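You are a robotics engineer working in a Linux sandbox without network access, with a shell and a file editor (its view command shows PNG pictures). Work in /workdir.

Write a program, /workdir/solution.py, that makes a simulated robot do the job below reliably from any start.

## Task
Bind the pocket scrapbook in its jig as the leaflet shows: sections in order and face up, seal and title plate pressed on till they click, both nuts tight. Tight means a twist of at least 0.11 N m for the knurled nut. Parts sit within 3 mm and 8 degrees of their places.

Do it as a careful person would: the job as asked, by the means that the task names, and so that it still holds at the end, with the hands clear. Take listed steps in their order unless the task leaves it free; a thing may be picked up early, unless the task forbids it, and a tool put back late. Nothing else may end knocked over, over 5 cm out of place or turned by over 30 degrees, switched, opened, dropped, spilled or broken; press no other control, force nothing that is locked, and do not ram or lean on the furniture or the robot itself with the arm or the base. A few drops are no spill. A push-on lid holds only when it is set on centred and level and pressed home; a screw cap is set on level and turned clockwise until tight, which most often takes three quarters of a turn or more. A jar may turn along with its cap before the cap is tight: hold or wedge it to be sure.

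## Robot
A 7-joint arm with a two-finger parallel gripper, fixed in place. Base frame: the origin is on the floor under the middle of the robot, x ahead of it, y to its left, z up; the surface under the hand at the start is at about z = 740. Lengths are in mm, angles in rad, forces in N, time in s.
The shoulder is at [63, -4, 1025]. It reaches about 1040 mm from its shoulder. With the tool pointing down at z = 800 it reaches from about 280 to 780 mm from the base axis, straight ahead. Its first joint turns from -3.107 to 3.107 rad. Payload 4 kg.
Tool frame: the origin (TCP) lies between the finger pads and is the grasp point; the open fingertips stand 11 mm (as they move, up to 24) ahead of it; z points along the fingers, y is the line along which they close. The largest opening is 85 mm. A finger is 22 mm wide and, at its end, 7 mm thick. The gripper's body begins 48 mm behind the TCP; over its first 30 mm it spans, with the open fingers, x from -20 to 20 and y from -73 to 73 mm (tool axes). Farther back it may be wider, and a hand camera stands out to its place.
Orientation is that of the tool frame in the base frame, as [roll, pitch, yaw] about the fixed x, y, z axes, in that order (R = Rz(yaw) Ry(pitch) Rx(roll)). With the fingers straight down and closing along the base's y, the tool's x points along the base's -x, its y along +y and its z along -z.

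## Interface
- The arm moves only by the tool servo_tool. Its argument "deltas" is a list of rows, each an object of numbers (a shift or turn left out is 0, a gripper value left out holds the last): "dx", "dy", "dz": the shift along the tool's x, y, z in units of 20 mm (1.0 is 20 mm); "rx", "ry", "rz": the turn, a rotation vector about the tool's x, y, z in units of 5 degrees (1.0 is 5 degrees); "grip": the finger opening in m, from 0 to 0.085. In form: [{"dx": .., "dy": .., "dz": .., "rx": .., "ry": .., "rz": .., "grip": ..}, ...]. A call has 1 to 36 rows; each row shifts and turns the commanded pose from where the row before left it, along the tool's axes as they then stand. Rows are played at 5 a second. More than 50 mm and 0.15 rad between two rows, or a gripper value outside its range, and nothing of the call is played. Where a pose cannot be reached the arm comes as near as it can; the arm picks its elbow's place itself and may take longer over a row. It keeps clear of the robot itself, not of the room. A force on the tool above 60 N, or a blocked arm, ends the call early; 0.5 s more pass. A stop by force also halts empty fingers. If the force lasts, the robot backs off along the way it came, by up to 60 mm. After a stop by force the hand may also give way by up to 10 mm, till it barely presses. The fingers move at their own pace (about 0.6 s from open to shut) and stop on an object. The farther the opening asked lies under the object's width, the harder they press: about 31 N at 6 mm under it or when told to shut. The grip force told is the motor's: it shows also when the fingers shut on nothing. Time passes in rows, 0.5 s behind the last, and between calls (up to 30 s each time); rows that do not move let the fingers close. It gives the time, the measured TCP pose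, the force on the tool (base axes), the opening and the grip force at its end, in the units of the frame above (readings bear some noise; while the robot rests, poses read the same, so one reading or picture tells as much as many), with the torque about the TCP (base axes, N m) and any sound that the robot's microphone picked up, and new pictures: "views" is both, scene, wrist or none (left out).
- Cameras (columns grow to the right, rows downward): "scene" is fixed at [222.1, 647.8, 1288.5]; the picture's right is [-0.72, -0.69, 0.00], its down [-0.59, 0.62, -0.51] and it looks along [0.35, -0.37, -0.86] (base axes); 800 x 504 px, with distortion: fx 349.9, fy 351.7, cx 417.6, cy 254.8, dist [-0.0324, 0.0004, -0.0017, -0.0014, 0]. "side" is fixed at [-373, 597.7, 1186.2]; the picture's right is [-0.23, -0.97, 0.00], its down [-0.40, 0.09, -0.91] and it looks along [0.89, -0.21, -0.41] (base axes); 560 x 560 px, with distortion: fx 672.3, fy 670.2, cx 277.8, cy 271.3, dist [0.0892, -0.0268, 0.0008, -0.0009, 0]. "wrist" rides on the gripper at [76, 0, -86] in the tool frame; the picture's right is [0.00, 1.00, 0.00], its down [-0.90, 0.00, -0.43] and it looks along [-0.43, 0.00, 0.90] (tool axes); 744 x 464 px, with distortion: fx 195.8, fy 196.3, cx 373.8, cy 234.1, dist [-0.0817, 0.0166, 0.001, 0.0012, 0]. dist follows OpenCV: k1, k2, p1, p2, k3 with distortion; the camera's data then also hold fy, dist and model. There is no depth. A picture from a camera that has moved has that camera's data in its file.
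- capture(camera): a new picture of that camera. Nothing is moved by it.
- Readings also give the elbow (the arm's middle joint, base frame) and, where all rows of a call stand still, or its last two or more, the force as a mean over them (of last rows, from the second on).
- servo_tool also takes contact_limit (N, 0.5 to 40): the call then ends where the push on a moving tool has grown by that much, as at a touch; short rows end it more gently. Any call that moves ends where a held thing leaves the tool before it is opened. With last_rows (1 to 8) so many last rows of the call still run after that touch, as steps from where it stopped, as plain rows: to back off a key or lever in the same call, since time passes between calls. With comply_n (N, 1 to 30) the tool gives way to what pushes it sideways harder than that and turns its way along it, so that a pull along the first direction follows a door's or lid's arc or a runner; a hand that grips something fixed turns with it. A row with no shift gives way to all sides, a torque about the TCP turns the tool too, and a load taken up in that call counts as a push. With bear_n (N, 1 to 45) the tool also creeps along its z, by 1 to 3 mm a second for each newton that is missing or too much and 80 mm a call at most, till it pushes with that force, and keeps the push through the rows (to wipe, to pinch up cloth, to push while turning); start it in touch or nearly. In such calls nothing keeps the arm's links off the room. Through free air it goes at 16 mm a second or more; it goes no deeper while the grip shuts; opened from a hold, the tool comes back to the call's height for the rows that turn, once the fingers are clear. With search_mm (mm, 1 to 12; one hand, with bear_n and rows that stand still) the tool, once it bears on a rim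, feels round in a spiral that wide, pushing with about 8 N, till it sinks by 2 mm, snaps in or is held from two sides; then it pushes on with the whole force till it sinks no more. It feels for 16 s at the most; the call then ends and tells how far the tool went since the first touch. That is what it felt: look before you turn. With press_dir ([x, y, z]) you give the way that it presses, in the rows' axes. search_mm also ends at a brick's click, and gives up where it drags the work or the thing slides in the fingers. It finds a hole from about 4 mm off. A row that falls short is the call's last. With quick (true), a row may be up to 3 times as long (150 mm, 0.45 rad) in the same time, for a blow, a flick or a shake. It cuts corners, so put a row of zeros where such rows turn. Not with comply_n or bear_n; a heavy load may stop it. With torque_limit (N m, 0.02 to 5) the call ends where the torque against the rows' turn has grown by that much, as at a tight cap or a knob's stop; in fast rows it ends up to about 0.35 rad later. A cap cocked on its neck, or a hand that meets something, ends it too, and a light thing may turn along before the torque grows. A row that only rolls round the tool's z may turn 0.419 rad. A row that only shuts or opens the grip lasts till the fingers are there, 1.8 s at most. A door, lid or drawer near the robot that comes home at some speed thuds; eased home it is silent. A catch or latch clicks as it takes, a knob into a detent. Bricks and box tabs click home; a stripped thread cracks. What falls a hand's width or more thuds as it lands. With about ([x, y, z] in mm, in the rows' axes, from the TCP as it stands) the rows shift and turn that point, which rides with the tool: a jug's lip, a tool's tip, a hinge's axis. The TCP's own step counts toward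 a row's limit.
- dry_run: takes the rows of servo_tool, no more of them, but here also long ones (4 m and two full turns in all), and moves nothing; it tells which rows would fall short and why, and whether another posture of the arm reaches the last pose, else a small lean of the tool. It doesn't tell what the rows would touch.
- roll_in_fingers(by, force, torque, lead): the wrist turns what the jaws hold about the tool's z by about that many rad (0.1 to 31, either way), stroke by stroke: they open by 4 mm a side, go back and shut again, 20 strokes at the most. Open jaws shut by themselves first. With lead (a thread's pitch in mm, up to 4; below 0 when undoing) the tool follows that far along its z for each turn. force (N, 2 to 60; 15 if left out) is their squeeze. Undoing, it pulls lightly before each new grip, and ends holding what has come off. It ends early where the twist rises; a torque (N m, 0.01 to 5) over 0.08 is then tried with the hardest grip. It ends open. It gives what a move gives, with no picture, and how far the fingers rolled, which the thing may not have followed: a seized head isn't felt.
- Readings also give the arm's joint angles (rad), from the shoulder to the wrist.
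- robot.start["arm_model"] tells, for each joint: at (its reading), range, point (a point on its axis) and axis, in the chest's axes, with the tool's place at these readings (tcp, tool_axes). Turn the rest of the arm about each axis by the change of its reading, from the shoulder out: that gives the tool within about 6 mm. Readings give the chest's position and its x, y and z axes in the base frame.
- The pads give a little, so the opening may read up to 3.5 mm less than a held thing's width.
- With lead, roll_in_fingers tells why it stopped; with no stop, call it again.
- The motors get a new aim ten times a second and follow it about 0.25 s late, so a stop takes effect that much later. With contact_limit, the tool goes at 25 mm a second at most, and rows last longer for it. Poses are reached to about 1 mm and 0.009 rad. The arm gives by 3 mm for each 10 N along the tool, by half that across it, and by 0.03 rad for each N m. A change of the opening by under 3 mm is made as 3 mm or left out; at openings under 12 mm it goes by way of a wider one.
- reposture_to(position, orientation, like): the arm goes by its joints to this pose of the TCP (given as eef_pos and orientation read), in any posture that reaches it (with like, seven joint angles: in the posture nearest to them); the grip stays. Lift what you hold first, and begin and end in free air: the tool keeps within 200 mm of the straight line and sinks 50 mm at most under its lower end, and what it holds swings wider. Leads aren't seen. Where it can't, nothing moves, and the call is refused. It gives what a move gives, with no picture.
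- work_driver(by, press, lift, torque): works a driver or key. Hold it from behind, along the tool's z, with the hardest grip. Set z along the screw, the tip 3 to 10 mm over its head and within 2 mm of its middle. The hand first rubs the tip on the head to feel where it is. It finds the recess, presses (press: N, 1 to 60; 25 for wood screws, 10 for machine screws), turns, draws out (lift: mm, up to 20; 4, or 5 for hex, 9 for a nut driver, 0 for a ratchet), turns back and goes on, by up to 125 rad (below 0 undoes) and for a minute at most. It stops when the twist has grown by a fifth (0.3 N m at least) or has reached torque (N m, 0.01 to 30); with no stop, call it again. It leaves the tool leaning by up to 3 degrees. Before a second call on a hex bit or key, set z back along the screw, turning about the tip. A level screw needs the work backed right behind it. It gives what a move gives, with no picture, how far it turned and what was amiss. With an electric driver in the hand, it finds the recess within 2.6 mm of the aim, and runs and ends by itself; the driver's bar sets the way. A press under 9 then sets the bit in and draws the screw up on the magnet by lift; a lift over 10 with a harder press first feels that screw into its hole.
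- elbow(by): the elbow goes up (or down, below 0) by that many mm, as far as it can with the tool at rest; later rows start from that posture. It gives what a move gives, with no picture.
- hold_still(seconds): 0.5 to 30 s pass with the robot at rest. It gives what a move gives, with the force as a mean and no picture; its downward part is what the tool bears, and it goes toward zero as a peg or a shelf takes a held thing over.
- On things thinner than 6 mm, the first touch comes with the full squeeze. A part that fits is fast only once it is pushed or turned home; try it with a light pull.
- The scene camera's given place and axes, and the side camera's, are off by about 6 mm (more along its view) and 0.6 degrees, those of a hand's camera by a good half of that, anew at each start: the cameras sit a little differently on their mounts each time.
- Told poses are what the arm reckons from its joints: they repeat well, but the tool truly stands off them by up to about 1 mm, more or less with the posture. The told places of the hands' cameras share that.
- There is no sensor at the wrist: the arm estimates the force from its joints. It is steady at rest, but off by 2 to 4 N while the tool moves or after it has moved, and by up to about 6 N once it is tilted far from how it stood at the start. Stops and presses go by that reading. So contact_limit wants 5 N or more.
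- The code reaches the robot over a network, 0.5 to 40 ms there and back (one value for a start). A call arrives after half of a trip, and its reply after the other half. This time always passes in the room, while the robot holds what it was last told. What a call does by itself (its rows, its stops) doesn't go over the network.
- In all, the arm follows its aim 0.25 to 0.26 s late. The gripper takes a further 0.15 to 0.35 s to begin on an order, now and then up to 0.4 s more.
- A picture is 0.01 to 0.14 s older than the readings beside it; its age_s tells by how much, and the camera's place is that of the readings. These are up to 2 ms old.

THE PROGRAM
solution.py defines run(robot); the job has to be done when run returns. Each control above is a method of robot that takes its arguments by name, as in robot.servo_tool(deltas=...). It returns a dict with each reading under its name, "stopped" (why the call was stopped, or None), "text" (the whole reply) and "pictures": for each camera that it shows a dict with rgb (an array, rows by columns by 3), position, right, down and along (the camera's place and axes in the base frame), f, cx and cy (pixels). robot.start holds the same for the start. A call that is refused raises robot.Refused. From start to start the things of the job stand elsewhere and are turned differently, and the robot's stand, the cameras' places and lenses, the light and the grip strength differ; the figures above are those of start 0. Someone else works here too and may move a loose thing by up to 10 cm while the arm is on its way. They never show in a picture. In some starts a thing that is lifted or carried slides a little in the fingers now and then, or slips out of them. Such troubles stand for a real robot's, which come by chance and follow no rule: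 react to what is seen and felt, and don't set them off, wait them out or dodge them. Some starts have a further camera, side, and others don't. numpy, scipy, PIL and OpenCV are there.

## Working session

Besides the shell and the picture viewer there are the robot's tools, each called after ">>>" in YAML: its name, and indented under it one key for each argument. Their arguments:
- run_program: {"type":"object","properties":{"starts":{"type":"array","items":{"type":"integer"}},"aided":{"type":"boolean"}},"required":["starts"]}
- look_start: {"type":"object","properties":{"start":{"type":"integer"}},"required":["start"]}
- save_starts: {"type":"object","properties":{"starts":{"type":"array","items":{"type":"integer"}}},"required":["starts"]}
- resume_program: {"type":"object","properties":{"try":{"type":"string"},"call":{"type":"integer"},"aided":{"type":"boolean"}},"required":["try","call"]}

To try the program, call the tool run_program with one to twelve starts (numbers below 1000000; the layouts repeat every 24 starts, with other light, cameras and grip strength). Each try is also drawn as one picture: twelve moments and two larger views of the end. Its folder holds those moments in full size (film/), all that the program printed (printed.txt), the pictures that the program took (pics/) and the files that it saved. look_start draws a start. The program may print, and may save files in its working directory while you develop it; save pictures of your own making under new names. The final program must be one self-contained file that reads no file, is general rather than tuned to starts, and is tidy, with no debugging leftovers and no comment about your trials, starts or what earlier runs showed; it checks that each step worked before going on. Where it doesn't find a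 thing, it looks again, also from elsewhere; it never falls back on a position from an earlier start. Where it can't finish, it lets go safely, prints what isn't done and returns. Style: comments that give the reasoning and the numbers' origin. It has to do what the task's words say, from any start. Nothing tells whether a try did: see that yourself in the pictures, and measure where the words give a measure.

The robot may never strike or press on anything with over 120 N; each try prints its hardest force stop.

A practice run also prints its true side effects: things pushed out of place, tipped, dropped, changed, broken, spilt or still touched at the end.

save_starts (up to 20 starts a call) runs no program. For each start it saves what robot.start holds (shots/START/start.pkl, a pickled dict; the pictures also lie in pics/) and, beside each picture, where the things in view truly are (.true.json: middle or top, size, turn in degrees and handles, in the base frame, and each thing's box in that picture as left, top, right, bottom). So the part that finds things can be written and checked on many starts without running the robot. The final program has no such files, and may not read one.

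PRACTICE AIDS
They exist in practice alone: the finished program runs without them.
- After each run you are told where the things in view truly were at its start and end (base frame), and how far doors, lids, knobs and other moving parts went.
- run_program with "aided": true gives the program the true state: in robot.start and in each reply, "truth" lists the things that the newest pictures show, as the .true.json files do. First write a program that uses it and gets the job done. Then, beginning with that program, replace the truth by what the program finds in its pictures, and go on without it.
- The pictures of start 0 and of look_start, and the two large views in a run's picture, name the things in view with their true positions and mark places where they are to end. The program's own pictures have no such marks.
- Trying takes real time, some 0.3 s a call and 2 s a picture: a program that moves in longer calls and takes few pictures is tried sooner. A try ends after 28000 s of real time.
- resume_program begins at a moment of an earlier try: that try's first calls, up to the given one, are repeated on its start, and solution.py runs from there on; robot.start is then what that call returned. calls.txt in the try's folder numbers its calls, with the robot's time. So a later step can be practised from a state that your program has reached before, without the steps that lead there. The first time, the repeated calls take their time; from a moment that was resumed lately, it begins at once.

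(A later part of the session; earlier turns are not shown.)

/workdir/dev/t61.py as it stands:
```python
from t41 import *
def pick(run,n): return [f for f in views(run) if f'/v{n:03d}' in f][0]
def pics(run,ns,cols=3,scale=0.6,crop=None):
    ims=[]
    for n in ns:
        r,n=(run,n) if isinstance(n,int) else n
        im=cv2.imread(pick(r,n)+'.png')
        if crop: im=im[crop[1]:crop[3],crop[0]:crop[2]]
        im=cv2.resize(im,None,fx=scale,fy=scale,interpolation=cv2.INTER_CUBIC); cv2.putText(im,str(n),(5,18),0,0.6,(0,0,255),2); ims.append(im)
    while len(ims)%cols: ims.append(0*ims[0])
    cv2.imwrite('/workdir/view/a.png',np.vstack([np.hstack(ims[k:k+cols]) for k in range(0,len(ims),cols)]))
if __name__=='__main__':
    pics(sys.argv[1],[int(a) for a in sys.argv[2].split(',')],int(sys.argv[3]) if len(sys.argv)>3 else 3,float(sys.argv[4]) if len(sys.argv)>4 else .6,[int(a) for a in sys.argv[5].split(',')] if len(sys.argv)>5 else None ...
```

>>> run_program:
  starts: [240,241,242,243,244,245,246,247,248,249,250,251]

```text
start 240: the program ran to its end; ended at 1109 s after 608 calls; force stops 0; side effects: none; picture: runs/055_start240/film.png
truly, at the start (base frame, mm): binding jig middle [425.0, 470.0, 751.0], turned 0.0 degrees; back cover middle [269.0, 339.0, 783.0], turned -3.0 degrees; road map section middle [617.0, 479.0, 753.0], turned 1.0 degrees; marbled section middle [93.0, 348.0, 753.0], turned -2.0 degrees; ledger section middle [625.0, 339.0, 753.0], turned 5.0 degrees; bus ticket section middle [276.0, 479.0, 753.0], turned -4.0 degrees; postage section middle [705.0, 484.0, 753.0], turned 1.0 degrees; music section middle [181.0, 344.0, 753.0], turned -2.0 degrees; blue patterned section middle [529.0, 474.0,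 753.0], turned 5.0 degrees; moth section middle [100.0, 488.0, 753.0], turned -4.0 degrees; dictionary section middle [713.0, 344.0, 753.0], turned 1.0 degrees; shell section middle [188.0, 484.0, 753.0], turned -2.0 degrees; front cover middle [537.0, 334.0, 753.0], turned 3.0 degrees; brass spine strip middle [410.0, 597.0, 752.0], turned 82.0 degrees; bee seal medallion middle [380.0, 349.0, 754.0], turned 5.0 degrees; title plate middle [444.0, 355.0, 753.0], turned 5.0 degrees
truly, at the end (base frame, mm): binding jig middle [425.0, 470.0, 751.0], turned 0.0 degrees; back cover middle [425.0, 470.0, 789.0], turned 0.0 degrees; road map section middle [425.0, 469.0, 763.0], turned 0.0 degrees; marbled section middle [425.0, 470.0, 768.0], turned 1.0 degrees; ledger section middle [425.0, 469.0, 772.0], turned 0.0 degrees; bus ticket section middle [425.0, 470.0, 777.0], turned 1.0 degrees; postage section middle [425.0, 470.0, 781.0], turned 0.0 degrees; music section middle [425.0, 470.0, 785.0], turned 1.0 degrees; blue patterned section middle [425.0, 469.0, 790.0], turned 1.0 degrees; moth section middle [425.0, 470.0, 794.0], turned 1.0 degrees; dictionary section middle [425.0, 470.0, 799.0], turned 1.0 degrees; shell section middle [425.0, 470.0, 803.0], turned 1.0 degrees; front cover middle [425.0, 470.0, 808.0], turned 1.0 degrees; brass spine strip middle [405.0, 470.0, 810.0], turned -180.0 degrees; bee seal medallion middle [435.0, 446.0, 812.0], turned 0.0 degrees; title plate middle [434.0, 494.0, 811.0], turned 1.0 degrees
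The scrapbook is bound.

start 241: the program ran to its end; ended at 1330 s after 789 calls; force stops 1, the hardest at 60 N; side effects: none; picture: runs/055_start241/film.png
truly, at the start (base frame, mm): binding jig middle [425.0, 470.0, 751.0], turned 0.0 degrees; back cover middle [298.0, 362.0, 780.0], turned 68.0 degrees; road map section middle [634.0, 502.0, 753.0], turned -1.0 degrees; marbled section middle [121.0, 389.0, 753.0], turned -4.0 degrees; ledger section middle [637.0, 362.0, 753.0], turned 3.0 degrees; bus ticket section middle [309.0, 513.0, 753.0], turned -6.0 degrees; postage section middle [722.0, 505.0, 753.0], turned -1.0 degrees; music section middle [209.0, 381.0, 753.0], turned -4.0 degrees; blue patterned section middle [546.0, 500.0, 753.0], turned 3.0 degrees; moth section middle [134.0, 529.0, 753.0], turned -6.0 degrees; dictionary section middle [725.0, 365.0, 753.0], turned -1.0 degrees; shell section middle [222.0, 521.0, 753.0], turned -4.0 degrees; front cover middle [549.0, 360.0, 753.0], turned 1.0 degrees; brass spine strip middle [421.0, 596.0, 752.0], turned 87.0 degrees; bee seal medallion middle [406.0, 315.0, 754.0], turned -10.0 degrees; title plate middle [469.0, 304.0, 753.0], turned -10.0 degrees
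truly, at the end (base frame, mm): binding jig middle [425.0, 470.0, 751.0], turned 0.0 degrees; back cover middle [425.0, 470.0, 789.0], turned -1.0 degrees; road map section middle [425.0, 470.0, 763.0], turned 0.0 degrees; marbled section middle [425.0, 470.0, 768.0], turned 0.0 degrees; ledger section middle [425.0, 469.0, 772.0], turned 0.0 degrees; bus ticket section middle [425.0, 470.0, 777.0], turned -1.0 degrees; postage section middle [425.0, 469.0, 781.0], turned 0.0 degrees; music section middle [425.0, 470.0, 785.0], turned -1.0 degrees; blue patterned section middle [425.0, 470.0, 790.0], turned 0.0 degrees; moth section middle [425.0, 470.0, 794.0], turned -1.0 degrees; dictionary section middle [425.0, 470.0, 799.0], turned 0.0 degrees; shell section middle [424.0, 470.0, 803.0], turned -1.0 degrees; front cover middle [424.0, 470.0, 808.0], turned -1.0 degrees; brass spine strip middle [405.0, 470.0, 810.0], turned 179.0 degrees; bee seal medallion middle [433.0, 446.0, 812.0], turned -1.0 degrees; title plate middle [434.0, 494.0, 811.0], turned 0.0 degrees
The scrapbook is bound.

start 242: the program ran to its end; ended at 1877 s after 893 calls; force stops 0; side effects: none; picture: runs/055_start242/film.png
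truly, at the start (base frame, mm): binding jig middle [425.0, 470.0, 751.0], turned 0.0 degrees; back cover middle [272.0, 334.0, 783.0], turned 172.0 degrees; road map section middle [628.0, 545.0, 753.0], turned 14.0 degrees; marbled section middle [71.0, 354.0, 753.0], turned -7.0 degrees; ledger section middle [667.0, 410.0, 753.0], turned 18.0 degrees; bus ticket section middle [264.0, 468.0, 753.0], turned -9.0 degrees; postage section middle [713.0, 569.0, 753.0], turned 14.0 degrees; music section middle [158.0, 342.0, 753.0], turned -7.0 degrees; blue patterned section middle [544.0, 520.0, 753.0], turned 18.0 degrees; moth section middle [90.0, 492.0, 753.0], turned -9.0 degrees; dictionary section middle [751.0, 434.0, 753.0], turned 14.0 degrees; shell section middle [177.0, 480.0, 753.0], turned -7.0 degrees; front cover middle [582.0, 386.0, 753.0], turned 16.0 degrees; brass spine strip middle [392.0, 591.0, 752.0], turned 102.0 degrees; bee seal medallion middle [396.0, 309.0, 754.0], turned -13.0 degrees; title plate middle [459.0, 295.0, 753.0], turned -13.0 degrees
truly, at the end (base frame, mm): binding jig middle [425.0, 470.0, 751.0], turned 0.0 degrees; back cover middle [425.0, 470.0, 789.0], turned 0.0 degrees; road map section middle [425.0, 471.0, 763.0], turned 1.0 degrees; marbled section middle [425.0, 470.0, 768.0], turned 1.0 degrees; ledger section middle [425.0, 470.0, 772.0], turned 1.0 degrees; bus ticket section middle [424.0, 470.0, 777.0], turned 1.0 degrees; postage section middle [424.0, 470.0, 781.0], turned 0.0 degrees; music section middle [425.0, 470.0, 785.0], turned 0.0 degrees; blue patterned section middle [425.0, 471.0, 790.0], turned 1.0 degrees; moth section middle [425.0, 470.0, 794.0], turned 1.0 degrees; dictionary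 section middle [425.0, 471.0, 799.0], turned 1.0 degrees; shell section middle [424.0, 469.0, 803.0], turned 0.0 degrees; front cover middle [425.0, 470.0, 808.0], turned 1.0 degrees; brass spine strip middle [406.0, 470.0, 810.0], turned -179.0 degrees; bee seal medallion middle [434.0, 447.0, 812.0], turned 1.0 degrees; title plate middle [433.0, 495.0, 811.0], turned 0.0 degrees
The scrapbook is bound.

start 243: the program ran to its end; ended at 1392 s after 829 calls; force stops 0; side effects: none; picture: runs/055_start243/film.png
truly, at the start (base frame, mm): binding jig middle [385.0, -492.0, 751.0], turned -135.0 degrees; back cover middle [636.0, -208.0, 777.0], turned 87.0 degrees; road map section middle [239.0, -677.0, 753.0], turned -149.0 degrees; marbled section middle [553.0, -252.0, 753.0], turned -130.0 degrees; ledger section middle [162.0, -560.0, 753.0], turned -145.0 degrees; bus ticket section middle [545.0, -477.0, 753.0], turned -132.0 degrees; postage section middle [166.0, -725.0, 753.0], turned -149.0 degrees; music section middle [496.0, -319.0, 753.0], turned -130.0 degrees; blue patterned section middle [313.0, -628.0, 753.0], turned -145.0 degrees; moth section middle [660.0, -343.0, 753.0], turned -132.0 degrees; dictionary section middle [89.0, -608.0, 753.0], turned -149.0 degrees; shell section middle [602.0, -410.0, 753.0], turned -130.0 degrees; front cover middle [235.0, -511.0, 753.0], turned -147.0 degrees; brass spine strip middle [470.0, -574.0, 752.0], turned -35.0 degrees; bee seal medallion middle [321.0, -340.0, 754.0], turned -155.0 degrees; title plate middle [263.0, -367.0, 753.0], turned -155.0 degrees
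truly, at the end (base frame, mm): binding jig middle [385.0, -492.0, 751.0], turned -135.0 degrees; back cover middle [386.0, -492.0, 789.0], turned -135.0 degrees; road map section middle [385.0, -492.0, 763.0], turned -135.0 degrees; marbled section middle [386.0, -492.0, 768.0], turned -134.0 degrees; ledger section middle [385.0, -491.0, 772.0], turned -134.0 degrees; bus ticket section middle [385.0, -492.0, 777.0], turned -134.0 degrees; postage section middle [385.0, -491.0, 781.0], turned -134.0 degrees; music section middle [386.0, -491.0, 785.0], turned -135.0 degrees; blue patterned section middle [386.0, -491.0, 790.0], turned -135.0 degrees; moth section middle [385.0, -491.0, 794.0], turned -135.0 degrees; dictionary section middle [386.0, -491.0, 799.0], turned -134.0 degrees; shell section middle [386.0, -491.0, 803.0], turned -134.0 degrees; front cover middle [386.0, -492.0, 808.0], turned -134.0 degrees; brass spine strip middle [398.0, -477.0, 810.0], turned 45.0 degrees; bee seal medallion middle [363.0, -481.0, 812.0], turned -135.0 degrees; title plate middle [397.0, -515.0, 811.0], turned -134.0 degrees
The scrapbook is bound.

start 244: the program ran to its end; ended at 1181 s after 669 calls; force stops 0; side effects: none; picture: runs/055_start244/film.png
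truly, at the start (base frame, mm): binding jig middle [470.0, -375.0, 751.0], turned -90.0 degrees; back cover middle [369.0, -242.0, 783.0], turned -98.0 degrees; road map section middle [541.0, -617.0, 753.0], turned -95.0 degrees; marbled section middle [393.0, -68.0, 753.0], turned -97.0 degrees; ledger section middle [401.0, -610.0, 753.0], turned -91.0 degrees; bus ticket section middle [507.0, -261.0, 753.0], turned -99.0 degrees; postage section middle [537.0, -705.0, 753.0], turned -95.0 degrees; music section middle [381.0, -155.0, 753.0], turned -97.0 degrees; blue patterned section middle [545.0, -529.0, 753.0], turned -91.0 degrees; moth section middle [531.0, -87.0, 753.0], turned -99.0 degrees; dictionary section middle [397.0, -698.0, 753.0], turned -95.0 degrees; shell section middle [519.0, -174.0, 753.0], turned -97.0 degrees; front cover middle [405.0, -522.0, 753.0], turned -93.0 degrees; brass spine strip middle [634.0, -390.0, 752.0], turned -9.0 degrees; bee seal medallion middle [336.0, -377.0, 754.0], turned -99.0 degrees; title plate middle [326.0, -440.0, 753.0], turned -99.0 degrees
truly, at the end (base frame, mm): binding jig middle [470.0, -375.0, 751.0], turned -90.0 degrees; back cover middle [470.0, -375.0, 789.0], turned -91.0 degrees; road map section middle [469.0, -375.0, 763.0], turned -91.0 degrees; marbled section middle [470.0, -375.0, 768.0], turned -91.0 degrees; ledger section middle [470.0, -375.0, 772.0], turned -91.0 degrees; bus ticket section middle [469.0, -375.0, 777.0], turned -91.0 degrees; postage section middle [470.0, -375.0, 781.0], turned -90.0 degrees; music section middle [471.0, -375.0, 785.0], turned -90.0 degrees; blue patterned section middle [470.0, -375.0, 790.0], turned -91.0 degrees; moth section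 middle [470.0, -375.0, 794.0], turned -91.0 degrees; dictionary section middle [470.0, -375.0, 799.0], turned -90.0 degrees; shell section middle [470.0, -375.0, 803.0], turned -91.0 degrees; front cover middle [470.0, -375.0, 808.0], turned -91.0 degrees; brass spine strip middle [471.0, -355.0, 810.0], turned 89.0 degrees; bee seal medallion middle [446.0, -383.0, 812.0], turned -92.0 degrees; title plate middle [494.0, -384.0, 811.0], turned -91.0 degrees
The scrapbook is bound.

start 245: the program ran to its end; ended at 1185 s after 674 calls; force stops 0; side effects: none; picture: runs/055_start245/film.png
truly, at the start (base frame, mm): binding jig middle [387.0, 446.0, 751.0], turned 2.0 degrees; back cover middle [390.0, 611.0, 784.0], turned -89.0 degrees; road map section middle [621.0, 478.0, 753.0], turned -6.0 degrees; marbled section middle [30.0, 371.0, 753.0], turned 5.0 degrees; ledger section middle [611.0, 338.0, 753.0], turned -2.0 degrees; bus ticket section middle [197.0, 522.0, 753.0], turned 3.0 degrees; postage section middle [709.0, 472.0, 753.0], turned -6.0 degrees; music section middle [118.0, 377.0, 753.0], turned 5.0 degrees; blue patterned section middle [533.0, 484.0, 753.0], turned -2.0 degrees; moth section middle [21.0, 511.0, 753.0], turned 3.0 degrees; dictionary section middle [699.0, 333.0, 753.0], turned -6.0 degrees; shell section middle [109.0, 516.0, 753.0], turned 5.0 degrees; front cover middle [524.0, 344.0, 753.0], turned -4.0 degrees; brass spine strip middle [450.0, 619.0, 752.0], turned 88.0 degrees; bee seal medallion middle [317.0, 286.0, 754.0], turned -2.0 degrees; title plate middle [381.0, 283.0, 753.0], turned -2.0 degrees
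truly, at the end (base frame, mm): binding jig middle [387.0, 446.0, 751.0], turned 2.0 degrees; back cover middle [387.0, 446.0, 789.0], turned 3.0 degrees; road map section middle [387.0, 446.0, 763.0], turned 3.0 degrees; marbled section middle [386.0, 447.0, 768.0], turned 3.0 degrees; ledger section middle [387.0, 446.0, 772.0], turned 3.0 degrees; bus ticket section middle [387.0, 446.0, 777.0], turned 3.0 degrees; postage section middle [387.0, 446.0, 781.0], turned 3.0 degrees; music section middle [387.0, 446.0, 785.0], turned 3.0 degrees; blue patterned section middle [387.0, 446.0, 790.0], turned 3.0 degrees; moth section middle [388.0, 446.0, 794.0], turned 3.0 degrees; dictionary section middle [387.0, 446.0, 799.0], turned 2.0 degrees; shell section middle [387.0, 446.0, 803.0], turned 3.0 degrees; front cover middle [387.0, 446.0, 808.0], turned 3.0 degrees; brass spine strip middle [368.0, 445.0, 810.0], turned -178.0 degrees; bee seal medallion middle [397.0, 423.0, 812.0], turned 3.0 degrees; title plate middle [395.0, 471.0, 811.0], turned 3.0 degrees
The scrapbook is bound.

start 246: the program ran to its end; ended at 1207 s after 693 calls; force stops 1, the hardest at 60 N; side effects: none; picture: runs/055_start246/film.png
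truly, at the start (base frame, mm): binding jig middle [425.0, 470.0, 751.0], turned 0.0 degrees; back cover middle [261.0, 325.0, 783.0], turned -17.0 degrees; road map section middle [630.0, 484.0, 753.0], turned -7.0 degrees; marbled section middle [93.0, 377.0, 753.0], turned -16.0 degrees; ledger section middle [618.0, 344.0, 753.0], turned -3.0 degrees; bus ticket section middle [302.0, 459.0, 753.0], turned -18.0 degrees; postage section middle [717.0, 476.0, 753.0], turned -7.0 degrees; music section middle [177.0, 351.0, 753.0], turned -16.0 degrees; blue patterned section middle [542.0, 491.0, 753.0], turned -3.0 degrees; moth section middle [134.0, 511.0, 753.0], turned -18.0 degrees; dictionary section middle [706.0, 337.0, 753.0], turned -7.0 degrees; shell section middle [218.0, 485.0, 753.0], turned -16.0 degrees; front cover middle [531.0, 351.0, 753.0], turned -5.0 degrees; brass spine strip middle [420.0, 594.0, 752.0], turned 76.0 degrees; bee seal medallion middle [390.0, 292.0, 754.0], turned 14.0 degrees; title plate middle [453.0, 308.0, 753.0], turned 14.0 degrees
truly, at the end (base frame, mm): binding jig middle [415.0, 419.0, 751.0], turned -2.0 degrees; back cover middle [415.0, 419.0, 789.0], turned -1.0 degrees; road map section middle [415.0, 419.0, 763.0], turned -2.0 degrees; marbled section middle [414.0, 419.0, 768.0], turned -1.0 degrees; ledger section middle [415.0, 419.0, 772.0], turned -1.0 degrees; bus ticket section middle [415.0, 419.0, 777.0], turned -1.0 degrees; postage section middle [415.0, 419.0, 781.0], turned -1.0 degrees; music section middle [414.0, 419.0, 785.0], turned -1.0 degrees; blue patterned section middle [415.0, 419.0, 790.0], turned -1.0 degrees; moth section middle [415.0, 419.0, 794.0], turned -1.0 degrees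; dictionary section middle [414.0, 419.0, 799.0], turned -1.0 degrees; shell section middle [414.0, 419.0, 803.0], turned 0.0 degrees; front cover middle [414.0, 419.0, 808.0], turned -1.0 degrees; brass spine strip middle [395.0, 419.0, 810.0], turned 179.0 degrees; bee seal medallion middle [423.0, 395.0, 812.0], turned -2.0 degrees; title plate middle [424.0, 443.0, 811.0], turned -1.0 degrees
The scrapbook is bound.

start 247: the program ran to its end; ended at 1392 s after 756 calls; force stops 1, the hardest at 60 N; side effects: none; picture: runs/055_start247/film.png
truly, at the start (base frame, mm): binding jig middle [361.0, 525.0, 751.0], turned 6.0 degrees; back cover middle [-43.0, 523.0, 774.0], turned 102.0 degrees; road map section middle [604.0, 518.0, 753.0], turned 1.0 degrees; marbled section middle [37.0, 395.0, 753.0], turned -3.0 degrees; ledger section middle [612.0, 379.0, 753.0], turned 5.0 degrees; bus ticket section middle [223.0, 522.0, 753.0], turned -5.0 degrees; postage section middle [691.0, 523.0, 753.0], turned 1.0 degrees; music section middle [125.0, 389.0, 753.0], turned -3.0 degrees; blue patterned section middle [516.0, 513.0, 753.0], turned 5.0 degrees; moth section middle [47.0, 535.0, 753.0], turned -5.0 degrees; dictionary section middle [699.0, 384.0, 753.0], turned 1.0 degrees; shell section middle [135.0, 528.0, 753.0], turned -3.0 degrees; front cover middle [524.0, 374.0, 753.0], turned 3.0 degrees; brass spine strip middle [377.0, 655.0, 752.0], turned 94.0 degrees; bee seal medallion middle [358.0, 350.0, 754.0], turned 9.0 degrees; title plate middle [421.0, 361.0, 753.0], turned 9.0 degrees
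truly, at the end (base frame, mm): binding jig middle [361.0, 525.0, 751.0], turned 6.0 degrees; back cover middle [361.0, 525.0, 789.0], turned 7.0 degrees; road map section middle [361.0, 524.0, 763.0], turned 6.0 degrees; marbled section middle [361.0, 525.0, 768.0], turned 7.0 degrees; ledger section middle [362.0, 524.0, 772.0], turned 6.0 degrees; bus ticket section middle [361.0, 525.0, 777.0], turned 7.0 degrees; postage section middle [361.0, 525.0, 781.0], turned 6.0 degrees; music section middle [361.0, 525.0, 785.0], turned 7.0 degrees; blue patterned section middle [361.0, 525.0, 790.0], turned 7.0 degrees; moth section middle [361.0, 524.0, 794.0], turned 7.0 degrees; dictionary section middle [361.0, 525.0, 799.0], turned 6.0 degrees; shell section middle [361.0, 525.0, 803.0], turned 7.0 degrees; front cover middle [361.0, 525.0, 808.0], turned 7.0 degrees; brass spine strip middle [343.0, 522.0, 810.0], turned 6.0 degrees; bee seal medallion middle [373.0, 503.0, 812.0], turned 6.0 degrees; title plate middle [367.0, 550.0, 811.0], turned 7.0 degrees
The scrapbook is bound.

start 248: the program ran to its end; ended at 1216 s after 714 calls; force stops 0; side effects: none; picture: runs/055_start248/film.png
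truly, at the start (base frame, mm): binding jig middle [366.0, 510.0, 751.0], turned 179.0 degrees; back cover middle [188.0, 412.0, 781.0], turned -5.0 degrees; road map section middle [571.0, 563.0, 753.0], turned 4.0 degrees; marbled section middle [38.0, 414.0, 753.0], turned -7.0 degrees; ledger section middle [586.0, 424.0, 753.0], turned 8.0 degrees; bus ticket section middle [233.0, 527.0, 753.0], turned -9.0 degrees; postage section middle [659.0, 572.0, 753.0], turned 4.0 degrees; music section middle [125.0, 401.0, 753.0], turned -7.0 degrees; blue patterned section middle [484.0, 554.0, 753.0], turned 8.0 degrees; moth section middle [58.0, 552.0, 753.0], turned -9.0 degrees; dictionary section middle [673.0, 433.0, 753.0], turned 4.0 degrees; shell section middle [146.0, 540.0, 753.0], turned -7.0 degrees; front cover middle [498.0, 415.0, 753.0], turned 6.0 degrees; brass spine strip middle [366.0, 642.0, 752.0], turned 70.0 degrees; bee seal medallion middle [315.0, 358.0, 754.0], turned 8.0 degrees; title plate middle [378.0, 367.0, 753.0], turned 8.0 degrees
truly, at the end (base frame, mm): binding jig middle [366.0, 510.0, 751.0], turned 179.0 degrees; back cover middle [366.0, 510.0, 789.0], turned -1.0 degrees; road map section middle [366.0, 511.0, 763.0], turned -2.0 degrees; marbled section middle [365.0, 511.0, 768.0], turned -1.0 degrees; ledger section middle [366.0, 510.0, 772.0], turned -1.0 degrees; bus ticket section middle [366.0, 510.0, 777.0], turned -2.0 degrees; postage section middle [365.0, 510.0, 781.0], turned -1.0 degrees; music section middle [366.0, 510.0, 786.0], turned -1.0 degrees; blue patterned section middle [366.0, 510.0, 790.0], turned -1.0 degrees; moth section middle [366.0, 510.0, 794.0], turned -1.0 degrees; dictionary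 section middle [365.0, 510.0, 799.0], turned -1.0 degrees; shell section middle [365.0, 510.0, 803.0], turned -1.0 degrees; front cover middle [366.0, 511.0, 808.0], turned -1.0 degrees; brass spine strip middle [347.0, 511.0, 810.0], turned 179.0 degrees; bee seal medallion middle [374.0, 487.0, 812.0], turned -1.0 degrees; title plate middle [375.0, 535.0, 811.0], turned -1.0 degrees
The scrapbook is bound.

start 249: the program ran to its end; ended at 1050 s after 629 calls; force stops 0; side effects: none; picture: runs/055_start249/film.png
truly, at the start (base frame, mm): binding jig middle [225.0, 570.0, 751.0], turned 0.0 degrees; back cover middle [65.0, 493.0, 783.0], turned -178.0 degrees; road map section middle [495.0, 581.0, 753.0], turned -11.0 degrees; marbled section middle [-89.0, 482.0, 753.0], turned -1.0 degrees; ledger section middle [472.0, 443.0, 753.0], turned -7.0 degrees; bus ticket section middle [92.0, 615.0, 753.0], turned -3.0 degrees; postage section middle [582.0, 567.0, 753.0], turned -11.0 degrees; music section middle [-1.0, 478.0, 753.0], turned -1.0 degrees; blue patterned section middle [408.0, 596.0, 753.0], turned -7.0 degrees; moth section middle [-84.0, 621.0, 753.0], turned -3.0 degrees; dictionary section middle [559.0, 429.0, 753.0], turned -11.0 degrees; shell section middle [4.0, 618.0, 753.0], turned -1.0 degrees; front cover middle [385.0, 457.0, 753.0], turned -9.0 degrees; brass spine strip middle [220.0, 727.0, 752.0], turned 81.0 degrees; bee seal medallion middle [225.0, 448.0, 754.0], turned -16.0 degrees; title plate middle [286.0, 430.0, 753.0], turned -16.0 degrees
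truly, at the end (base frame, mm): binding jig middle [225.0, 570.0, 751.0], turned 0.0 degrees; back cover middle [226.0, 571.0, 789.0], turned 0.0 degrees; road map section middle [226.0, 570.0, 763.0], turned 0.0 degrees; marbled section middle [225.0, 571.0, 767.0], turned 0.0 degrees; ledger section middle [226.0, 571.0, 772.0], turned 0.0 degrees; bus ticket section middle [226.0, 570.0, 776.0], turned 0.0 degrees; postage section middle [225.0, 570.0, 781.0], turned 0.0 degrees; music section middle [225.0, 571.0, 785.0], turned 0.0 degrees; blue patterned section middle [226.0, 571.0, 789.0], turned 1.0 degrees; moth section middle [225.0, 571.0, 794.0], turned 0.0 degrees; dictionary section middle [225.0, 571.0, 798.0], turned 0.0 degrees; shell section middle [226.0, 571.0, 803.0], turned 1.0 degrees; front cover middle [225.0, 571.0, 807.0], turned 1.0 degrees; brass spine strip middle [86.0, 615.0, 752.0], turned 178.0 degrees; bee seal medallion middle [235.0, 547.0, 811.0], turned 1.0 degrees; title plate middle [234.0, 595.0, 810.0], turned 1.0 degrees
too long

start 250: the program ran to its end; ended at 827 s after 501 calls; force stops 0; side effects: none; picture: runs/055_start250/film.png
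truly, at the start (base frame, mm): binding jig middle [562.0, 244.0, 751.0], turned -45.0 degrees; back cover middle [251.0, 477.0, 772.0], turned 146.0 degrees; road map section middle [753.0, 126.0, 753.0], turned -46.0 degrees; marbled section middle [264.0, 372.0, 753.0], turned -44.0 degrees; ledger section middle [655.0, 26.0, 753.0], turned -42.0 degrees; bus ticket section middle [488.0, 346.0, 753.0], turned -46.0 degrees; postage section middle [815.0, 64.0, 753.0], turned -46.0 degrees; music section middle [327.0, 310.0, 753.0], turned -44.0 degrees; blue patterned section middle [690.0, 187.0, 753.0], turned -42.0 degrees; moth section middle [363.0, 471.0, 753.0], turned -46.0 degrees; dictionary section middle [717.0, -36.0, 753.0], turned -46.0 degrees; shell section middle [426.0, 409.0, 753.0], turned -44.0 degrees; front cover middle [592.0, 87.0, 753.0], turned -44.0 degrees; brass spine strip middle [693.0, 338.0, 752.0], turned 60.0 degrees; bee seal medallion middle [429.0, 176.0, 754.0], turned -37.0 degrees; title plate middle [480.0, 138.0, 753.0], turned -37.0 degrees
truly, at the end (base frame, mm): binding jig middle [562.0, 244.0, 751.0], turned -45.0 degrees; back cover middle [563.0, 244.0, 790.0], turned -45.0 degrees; road map section middle [562.0, 244.0, 763.0], turned -45.0 degrees; marbled section middle [563.0, 244.0, 768.0], turned -45.0 degrees; ledger section middle [562.0, 244.0, 772.0], turned -45.0 degrees; bus ticket section middle [542.0, 326.0, 752.0], turned 137.0 degrees; postage section middle [815.0, 64.0, 753.0], turned -46.0 degrees; music section middle [309.0, 316.0, 753.0], turned -41.0 degrees; blue patterned section middle [690.0, 187.0, 753.0], turned -42.0 degrees; moth section middle [336.0, 479.0, 753.0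], turned -43.0 degrees; dictionary section middle [717.0, -36.0, 753.0], turned -46.0 degrees; shell section middle [402.0, 421.0, 753.0], turned -40.0 degrees; front cover middle [592.0, 87.0, 753.0], turned -44.0 degrees; brass spine strip middle [693.0, 338.0, 752.0], turned 60.0 degrees; bee seal medallion middle [429.0, 176.0, 754.0], turned -37.0 degrees; title plate middle [480.0, 138.0, 753.0], turned -37.0 degrees
too long

start 251: the program ran to its end; ended at 1452 s after 829 calls; force stops 0; side effects: none; picture: runs/055_start251/film.png
truly, at the start (base frame, mm): binding jig middle [403.0, 487.0, 751.0], turned 178.0 degrees; back cover middle [282.0, 304.0, 783.0], turned 152.0 degrees; road map section middle [652.0, 503.0, 753.0], turned 8.0 degrees; marbled section middle [116.0, 315.0, 753.0], turned 2.0 degrees; ledger section middle [675.0, 365.0, 753.0], turned 12.0 degrees; bus ticket section middle [291.0, 457.0, 753.0], turned 0.0 degrees; postage section middle [738.0, 518.0, 753.0], turned 8.0 degrees; music section middle [204.0, 316.0, 753.0], turned 1.0 degrees; blue patterned section middle [565.0, 488.0, 753.0], turned 12.0 degrees; moth section middle [115.0, 455.0, 753.0], turned 0.0 degrees; dictionary section middle [762.0, 380.0, 753.0], turned 8.0 degrees; shell section middle [203.0, 456.0, 753.0], turned 2.0 degrees; front cover middle [588.0, 350.0, 753.0], turned 10.0 degrees; brass spine strip middle [437.0, 617.0, 752.0], turned 86.0 degrees; bee seal medallion middle [379.0, 333.0, 754.0], turned -14.0 degrees; title plate middle [441.0, 317.0, 753.0], turned -14.0 degrees
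truly, at the end (base frame, mm): binding jig middle [403.0, 487.0, 751.0], turned 178.0 degrees; back cover middle [403.0, 487.0, 789.0], turned -2.0 degrees; road map section middle [403.0, 487.0, 763.0], turned -2.0 degrees; marbled section middle [404.0, 487.0, 768.0], turned -2.0 degrees; ledger section middle [404.0, 487.0, 772.0], turned -2.0 degrees; bus ticket section middle [404.0, 486.0, 777.0], turned -2.0 degrees; postage section middle [403.0, 487.0, 781.0], turned -2.0 degrees; music section middle [404.0, 487.0, 785.0], turned -2.0 degrees; blue patterned section middle [404.0, 487.0, 790.0], turned -2.0 degrees; moth section middle [404.0, 487.0, 794.0], turned -2.0 degrees; dictionary section middle [403.0, 487.0, 799.0], turned -2.0 degrees; shell section middle [403.0, 487.0, 803.0], turned -2.0 degrees; front cover middle [403.0, 487.0, 808.0], turned -2.0 degrees; brass spine strip middle [384.0, 487.0, 810.0], turned 178.0 degrees; bee seal medallion middle [411.0, 463.0, 812.0], turned -4.0 degrees; title plate middle [413.0, 511.0, 811.0], turned -2.0 degrees
The scrapbook is bound.
```

```bash
cd /workdir; awk '/== thread brass strip/{f=1} f' runs/055_start249/log.txt | cut -c1-210 | head -130
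```

```text
[581 c448 v148] == thread brass strip cpu 55
[584 c453 v150]   bookfit 2 [-0.   -0.48] 0.1 sup 0.75 shown 0.97
[586 c455 v151]   note brass strip [('(-5.4,157.2,752.4 y81.0 t0.4)', 0.94)]
[593 c457 v152]   note brass strip [('(-5.1,156.9,753.5 y80.9 t0.2)', 0.94)]
[595 c459 v153]   locate q 0.83 (-5.2,156.5,754.1 y81.1 t0.0) from (-5.1,156.9,753.5 y80.9 t0.2)
[596 c460 v153]  grasp brass strip (-5.2,156.5,754.1 y81.1 t0.0) side -90 lean [ 8. -0.] roll -87 cover 6.4 open 25 at [0. 0.] doubt 1.3
[600 c463 v153]   grip 6 16.5 [-0.4, 0.1, -0.7]
[600 c464 v154]   hold MOVED [-1.8  -0.64  0.28] [0.14 0.12 0.55] sup 0.91 0.93 op 16.5
[607 c467 v154]   feel put_down True above goal 4.7 side [0.35 0.47] F [-1.2, 1.0, 0.9]
[609 c469 v154]  SET ASIDE at (-132.6,43.7,754.0 y177.7 t0.0)
[609 c469 v154]   elbow -0.39
[613 c473 v155]   note brass strip [('(-133.1,43.4,753.7 y177.3 t1.0)', 0.94)]
[615 c475 v156]   locate q 0.15 (-132.9,44.2,762.1 y175.1 t17.3) from (-133.1,43.4,753.7 y177.3 t1.0)
[618 c478 v157]   note brass strip []
[621 c481 v158]   note brass strip [('(-132.1,44.6,755.8 y177.1 t1.1)', 0.94)]
[623 c483 v159]   note brass strip [('(-133.0,43.4,754.6 y177.4 t0.3)', 0.94)]
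[626 c485 v160]   locate q 0.13 (-132.6,44.0,748.5 y178.2 t11.3) from (-133.0,43.4,754.6 y177.4 t0.3)
[629 c488 v161]   note brass strip [('(-133.0,42.6,753.4 y177.5 t0.5)', 0.94)]
[633 c491 v162]   note brass strip [('(-132.8,43.3,755.4 y177.2 t1.1)', 0.94)]
[635 c493 v163]   locate q 0.32 (-132.8,40.7,761.7 y176.0 t11.3) from (-132.8,43.3,755.4 y177.2 t1.1)
[636 c494 v163]  grasp brass strip (-132.8,40.7,761.7 y176.0 t11.3) side -90 lean [0. 0.] roll -1 cover 7.5 open 25 at [0. 0.] doubt 21.3
[644 c499 v163]   grip 6 6.4 [0.4, 1.8, 1.1]
[645 c500 v163]   grip 25 25.2 [0.1, 1.2, 1.9]
[648 c504 v164]   note brass strip []
[652 c507 v165]   note brass strip []
[652 c507 v165]   note brass strip on its edge []
[660 c509 v166]   note brass strip []
[660 c509 v166]   note brass strip on its edge []
[668 c511 v167]   note brass strip []
[668 c511 v167]   note brass strip on its edge []
[676 c513 v168]   note brass strip []
[676 c513 v168]   note brass strip on its edge []
[686 c515 v169]   note brass strip []
[686 c515 v169]   note brass strip on its edge []
[698 c517 v170]   note brass strip []
[698 c517 v170]   note brass strip on its edge []
[708 c519 v171]   note brass strip []
[708 c519 v171]   note brass strip on its edge []
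[722 c521 v172]   note brass strip []
[722 c521 v172]   note brass strip on its edge []
[722 c521 v172]   elbow -0.37
[737 c527 v173]   note brass strip []
[737 c527 v173]   note brass strip on its edge []
[749 c529 v174]   note brass strip []
[749 c529 v174]   note brass strip on its edge []
[763 c531 v175]   note brass strip []
[763 c531 v175]   note brass strip on its edge []
[774 c533 v176]   note brass strip []
[774 c533 v176]   note brass strip on its edge []
[782 c535 v177]   note brass strip []
[782 c535 v177]   note brass strip on its edge []
[791 c537 v178]   note brass strip []
[791 c537 v178]   note brass strip on its edge []
[799 c539 v179]   note brass strip []
[799 c539 v179]   note brass strip on its edge []
[807 c541 v180]   note brass strip []
[807 c541 v180]   note brass strip on its edge []
[815 c543 v181]   note brass strip []
[815 c543 v181]   note brass strip on its edge []
[815 c543 v181]   elbow -0.38
[824 c546 v182]   note brass strip []
[824 c546 v182]   note brass strip on its edge [('(196.7,-147.4,765.4 y-100.5 t0.0)', 0.48), ('(211.3,-149.4,765.8 y-101.2 t0.0)', 0.47), ('(217.7,-150.6,765.8 y-101.3 t0.0)', 0.45)]
[824 c546 v182]   elbow -0.38
[838 c552 v183]   note brass strip on its edge [('(250.0,-176.7,767.1 y-99.6 t0.0)', 0.45)]
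[842 c554 v184]   note brass strip on its edge [('(219.2,-154.4,764.9 y-99.4 t0.0)', 0.56), ('(248.0,-176.7,765.2 y-98.3 t0.0)', 0.52), ('(263.2,-179.8,760.7 y-101.7 t0.0)', 0.51), ('(238.7,-175.7,759.5 y-95.7 
[845 c556 v185]   note brass strip on its edge [('(262.9,-179.8,759.8 y-101.0 t0.0)', 0.55)]
[849 c558 v186]   note brass strip on its edge []
[852 c560 v187]   note brass strip on its edge []
[856 c562 v188]   note brass strip on its edge []
[860 c564 v189]   note brass strip on its edge [('(249.2,-171.3,765.9 y-100.3 t0.0)', 0.52)]
[868 c566 v190]   note brass strip on its edge []
[871 c568 v191]   note brass strip on its edge []
[875 c570 v192]   note brass strip on its edge []
[878 c572 v193]   note brass strip on its edge []
[878 c572 v193] SETBACK found no way to take the brass strip
[878 c572 v193]  recover NoneType (262.0,-177.8,851.5 y174.2 t0.3) 14.8
[881 c573 v193]   elbow -0.6
[889 c578 v195]   bookfit 2 [0.49 0.23] -0.1 sup 0.75 shown 0.97
[893 c580 v196]   note brass strip on its edge []
[896 c582 v197]   note brass strip on its edge []
[900 c584 v198]   note brass strip on its edge []
[905 c586 v199]   note brass strip []
[905 c586 v199]   note brass strip on its edge []
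[914 c588 v200]   note brass strip []
[914 c588 v200]   note brass strip on its edge []
[922 c590 v201]   note brass strip []
[922 c590 v201]   note brass strip on its edge []
[930 c592 v202]   note brass strip []
[930 c592 v202]   note brass strip on its edge []
[938 c594 v203]   note brass strip []
[938 c594 v203]   note brass strip on its edge []
[946 c596 v204]   note brass strip []
[946 c596 v204]   note brass strip on its edge []
[954 c598 v205]   note brass strip []
[954 c598 v205]   note brass strip on its edge []
[962 c600 v206]   note brass strip []
[962 c600 v206]   note brass strip on its edge []
[970 c602 v207]   note brass strip [('(217.7,-11.6,755.0 y-99.2 t0.7)', 0.53), ('(208.6,-9.9,755.2 y-98.9 t1.0)', 0.53)]
[970 c602 v207]   note brass strip on its edge []
[980 c604 v208]   note brass strip []
[983 c606 v209]   note brass strip []
[985 c608 v210]   note brass strip []
[988 c610 v211]   note brass strip []
[992 c612 v212]   note brass strip []
[992 c612 v212]   note brass strip on its edge []
[1001 c614 v213]   note brass strip []
[1001 c614 v213]   note brass strip on its edge []
[1001 c614 v213] SETBACK the brass strip is not in sight
[1001 c614 v213]  recover NoneType (284.5,-18.6,863.0 y90.0 t0.1) 0.0
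[1014 c620 v215]   bookfit 2 [-0.32 -0.18] 0.1 sup 0.74 shown 0.97
[1016 c622 v216]   note brass strip []
[1016 c622 v216]   note brass strip on its edge []
[1023 c624 v217]   note brass strip []
[1023 c624 v217]   note brass strip on its edge []
[1031 c626 v218]   note brass strip []
[1031 c626 v218]   note brass strip on its edge []
[1039 c628 v219]   note brass strip []
[1039 c628 v219]   note brass strip on its edge []
[1050 c629 v219] TOO LONG
[1050 c629 v219] END cpu 327
```

```bash
cd /workdir/dev; python t61.py 055_start249 154,155,156,163,164,165 2 1.0
```

```text
(no output)
```

View /workdir/view/a.png

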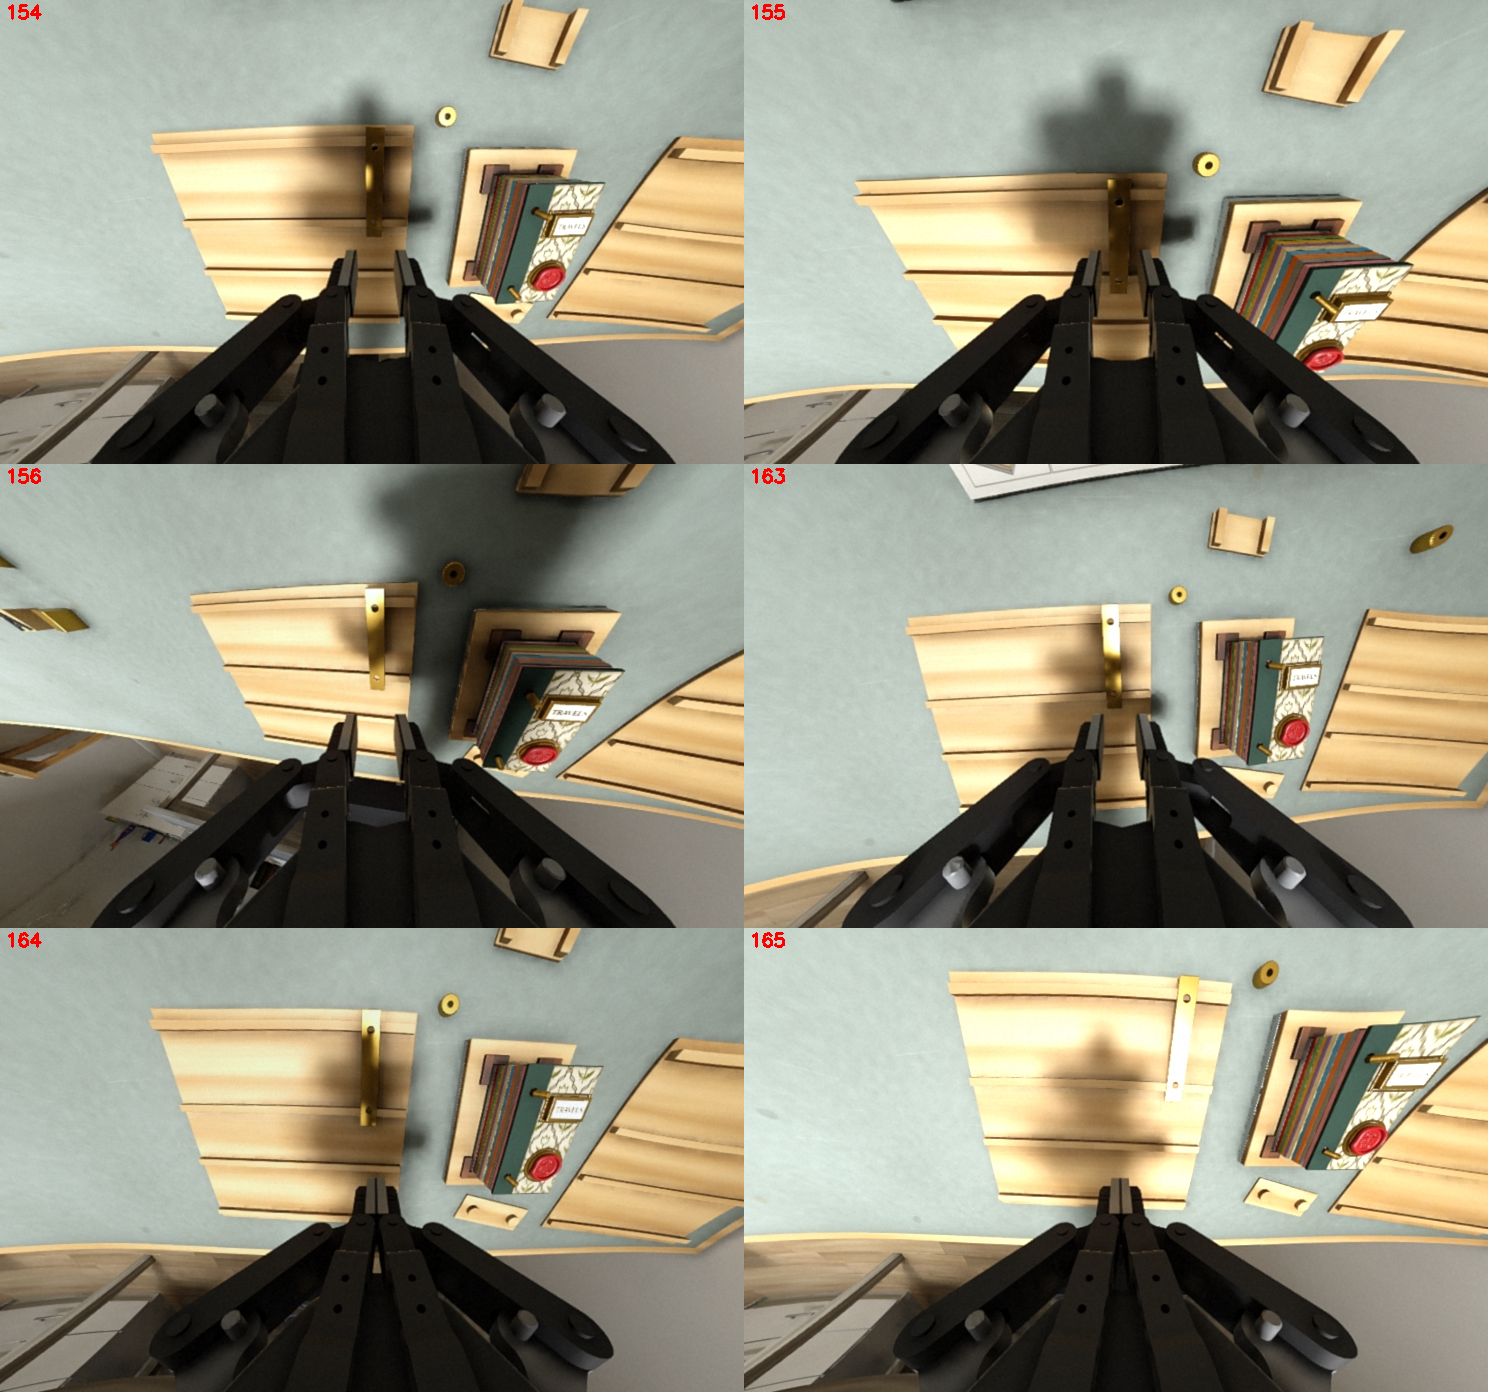

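```bash
cd /workdir/dev; cat st.py | head -60; cat ../src/40_book.py
```

```text
from t61 import *
import pickle
_PARTS={p.name:p for p in [v for v in list(globals().values()) if isinstance(v,Part)]+BOARDS+[f for q in (STRIP,PLATE,SEAL,NUT) for f in q.upset]}
G=globals()
def state(run,call=None):
    fs=sorted(glob.glob(f'/workdir/runs/{run}/state*.pkl'),key=lambda f:int(f.split('state')[-1][:-4]))
    f=[f for f in fs if call is None or int(f.split('state')[-1][:-4])<=call][-1]
    class U(pickle.Unpickler):
        def persistent_load(self,n): return G[n[2:]] if n[:2]=='C:' else None if n in('ROBOT','REPLY') else [] if n=='VIEWS' else _PARTS[n]
    return U(open(f,'rb')).load()
def PP(p,ref):
    q=ref.inverse()@p; return f"({q.p[0]:.1f},{q.p[1]:.1f},{p.p[2]:.1f} y{math.degrees(q.yaw):.1f} t{math.degrees(q.tilt):.1f})"
def overlay(job,v,z=743,half=(400,230),step=0.6,at=(0,0)):
    lay=job.stock.layout; c=(lay@Pose((*at,0))).at_height(z); rgb,_,_=v.plan(c,half,step); im=np.ascontiguousarray(rgb[::-1,:,::-1].clip(0,255).astype(np.uint8))
    def px(p): q=c.local(p); return (int(round((q[0]+half[0])/step)),int(round((half[1]-q[1])/step)))
    for pose,h in job.stock.blocks(np.zeros(3)):
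        if abs(pose.p[2]-z)<1:
            pts=[px(pose((a*h[0],b*h[1],0))) for a,b in((1,1),(1,-1),(-1,-1),(-1,1))]; cv2.polylines(im,[np.array(pts)],True,(255,0,0),1)
    return im


# ---------------------------------------------------------------- the book in its jig

class Book:
    """pose is the middle of the back cover's underside; it has 0.6 mm of play in the jig."""

    def __init__(self, pose):
        self.pose = pose
        self.layers = []  # what lies on the posts, from the back cover up
        self.emblems = []
        self.nuts = []  # the posts that have one

    @property
    def top(self):
        return sum(part.thick for part in self.layers)

    def stand_at(self, pose):
        self.pose = Pose.level(at_height(pose.p, JIG_TOP), pose.yaw)

    def seat(self, part):
        """Where the part goes next."""
        place = POSTS[len(self.nuts), :2] if part is NUT else part.place
        return self.pose @ Pose((*place, self.top + part.thick))

    def height_at(self, points, margin=0.0):
        """The top of the jig or the book, widened by margin, under each point; 0 beside them."""
        x, y, _ = np.moveaxis(self.pose.local(points), -1, 0)
        wide, long = np.abs(x) - margin, np.abs(y) - margin
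        tops = [JIG_TOP * ((wide < 50) & (long < 75)),
                (JIG_TOP + BRACKET_HEIGHT) * ((wide < 37) & (long < 63) & (np.abs(y) + margin > 36))]
        if self.layers:
            boards = sum(part.thick for part in self.layers if part is not STRIP)
            tops.append((JIG_TOP + boards) * ((wide < 28) & (long < 54)))
            tops += [(JIG_TOP + boards + part.thick) * (np.abs(x - part.place[0]) < part.half[0] + margin)
                     * (np.abs(y - part.place[1]) < part.half[1] + margin)
                     for part in self.emblems + [STRIP] * (STRIP in self.layers)]
            tops += [(JIG_TOP + POST_HEIGHT) * (np.hypot(x - px, y - py) < margin + (8 if k < len(self.nuts) else 2.5))
                     for k, (px, py, _) in enumerate(POSTS)]
        return np.max(tops, 0)

    def shape(self, eye):
        """The posts count most; what lies on them, and the jig, may be half a millimetre off."""
        jig = jig_shape(eye)
        if not self.layers:
            return jig
        middles = jig.points.mean(1)
        sight = (eye - middles) / (eye[2] - middles[:, 2:])
        passing = middles + sight * (np.linspace(6, max(self.top, 6), 8)[:, None, None] - middles[:, 2:])
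        hidden = ((np.abs(passing[..., 0]) < 29) & (np.abs(passing[..., 1]) < 55)).any(0)
        outlines = [jig.only(~hidden).moved(0, 0.15), posts_shape(eye, self.top + 1, POST_HEIGHT - 5)]
        for layer in range(len(self.layers) - 1 - (self.layers[-1] is STRIP), len(self.layers)):
            part = self.layers[layer]
            origin = np.array([*part.place, sum(p.thick for p in self.layers[:layer + 1])])
            rim = part.board(eye - origin) if part is BACK else rectangle(part.half).upper_rim(eye - origin)
            outlines.append(rim.moved(origin, 0.4))
        return joined(outlines)

    def fit(self, views, guess):
        return Fit(views, self.shape, guess, (3, 3, 0.7, 0.001, 0.001, 0.05))

    def bears_out(self, fit):
        """Whether a fit shows the book about where it was. Stray edges give a support of 0.35 at the most."""
        return fit.support > 0.5 and alike(fit.pose, self.pose, 3.5, 0.04)

    def search(self, views):
        """The best fit within 200 mm of where it stood."""
        outlines = [(JIG_PLATE + JIG_BRACKETS if self.top < 15 else JIG_PLATE, 1.0)]
        outlines += [(rectangle(BACK.half), self.top)] * bool(self.layers)
        guesses, yaws = [self.pose], self.pose.yaw + half_turn(3) - math.pi / 2
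        for view, (outline, height) in itertools.product(views, outlines):
            plan = Plan(view, at_height(self.pose.p, JIG_TOP + height), 270, 1.3)
            guesses += [pose.at_height(JIG_TOP) for pose in plan.matches(outline, yaws, 0.2, 25, 4)]
        fits = [Fit(views, self.shape, guess, (5, 5, 0.7, 0.001, 0.001, 0.1), (8, 5, 3, 2, 1.5)) for guess in guesses]
        return max(fits, key=lambda fit: fit.support * min(fit.shown, 0.7))

    def on_posts(self, part, pose):
        """Whether the posts go through the holes of a board at this pose."""
        seat, own = self.seat(part), POSTS - (*part.place, 0)
        return all(level_gap(hole, post) < 3 for hole, post in zip(part.nearest(pose, seat)(own), seat(own)))

    def explains(self, part, pose, eye):
        """Whether what looks like a loose part at this pose, seen from eye, is rather the jig or the book."""
        under = pose(part.underside())
        if (self.height_at(under, -4) - under[:, 2]).max() > 6:
            return True
        if pose.p[2] < min(self.height_at(pose.p, -3), JIG_TOP + self.top) - 2:
            return True
        top = JIG_TOP + self.top
        if part in (NUT, *NUT.upset):
            sight = [self.pose.local(pose.along_sight(eye, z).p) for z in np.linspace(top, JIG_TOP + POST_HEIGHT, 4)]
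            return any(level_gap(point, post) < 9 for point in sight for post in POSTS)
        return part in BOARDS and level_gap(pose.along_sight(eye, top).p, self.pose.p) < 8 and pose.p[2] < top + 2.5
```

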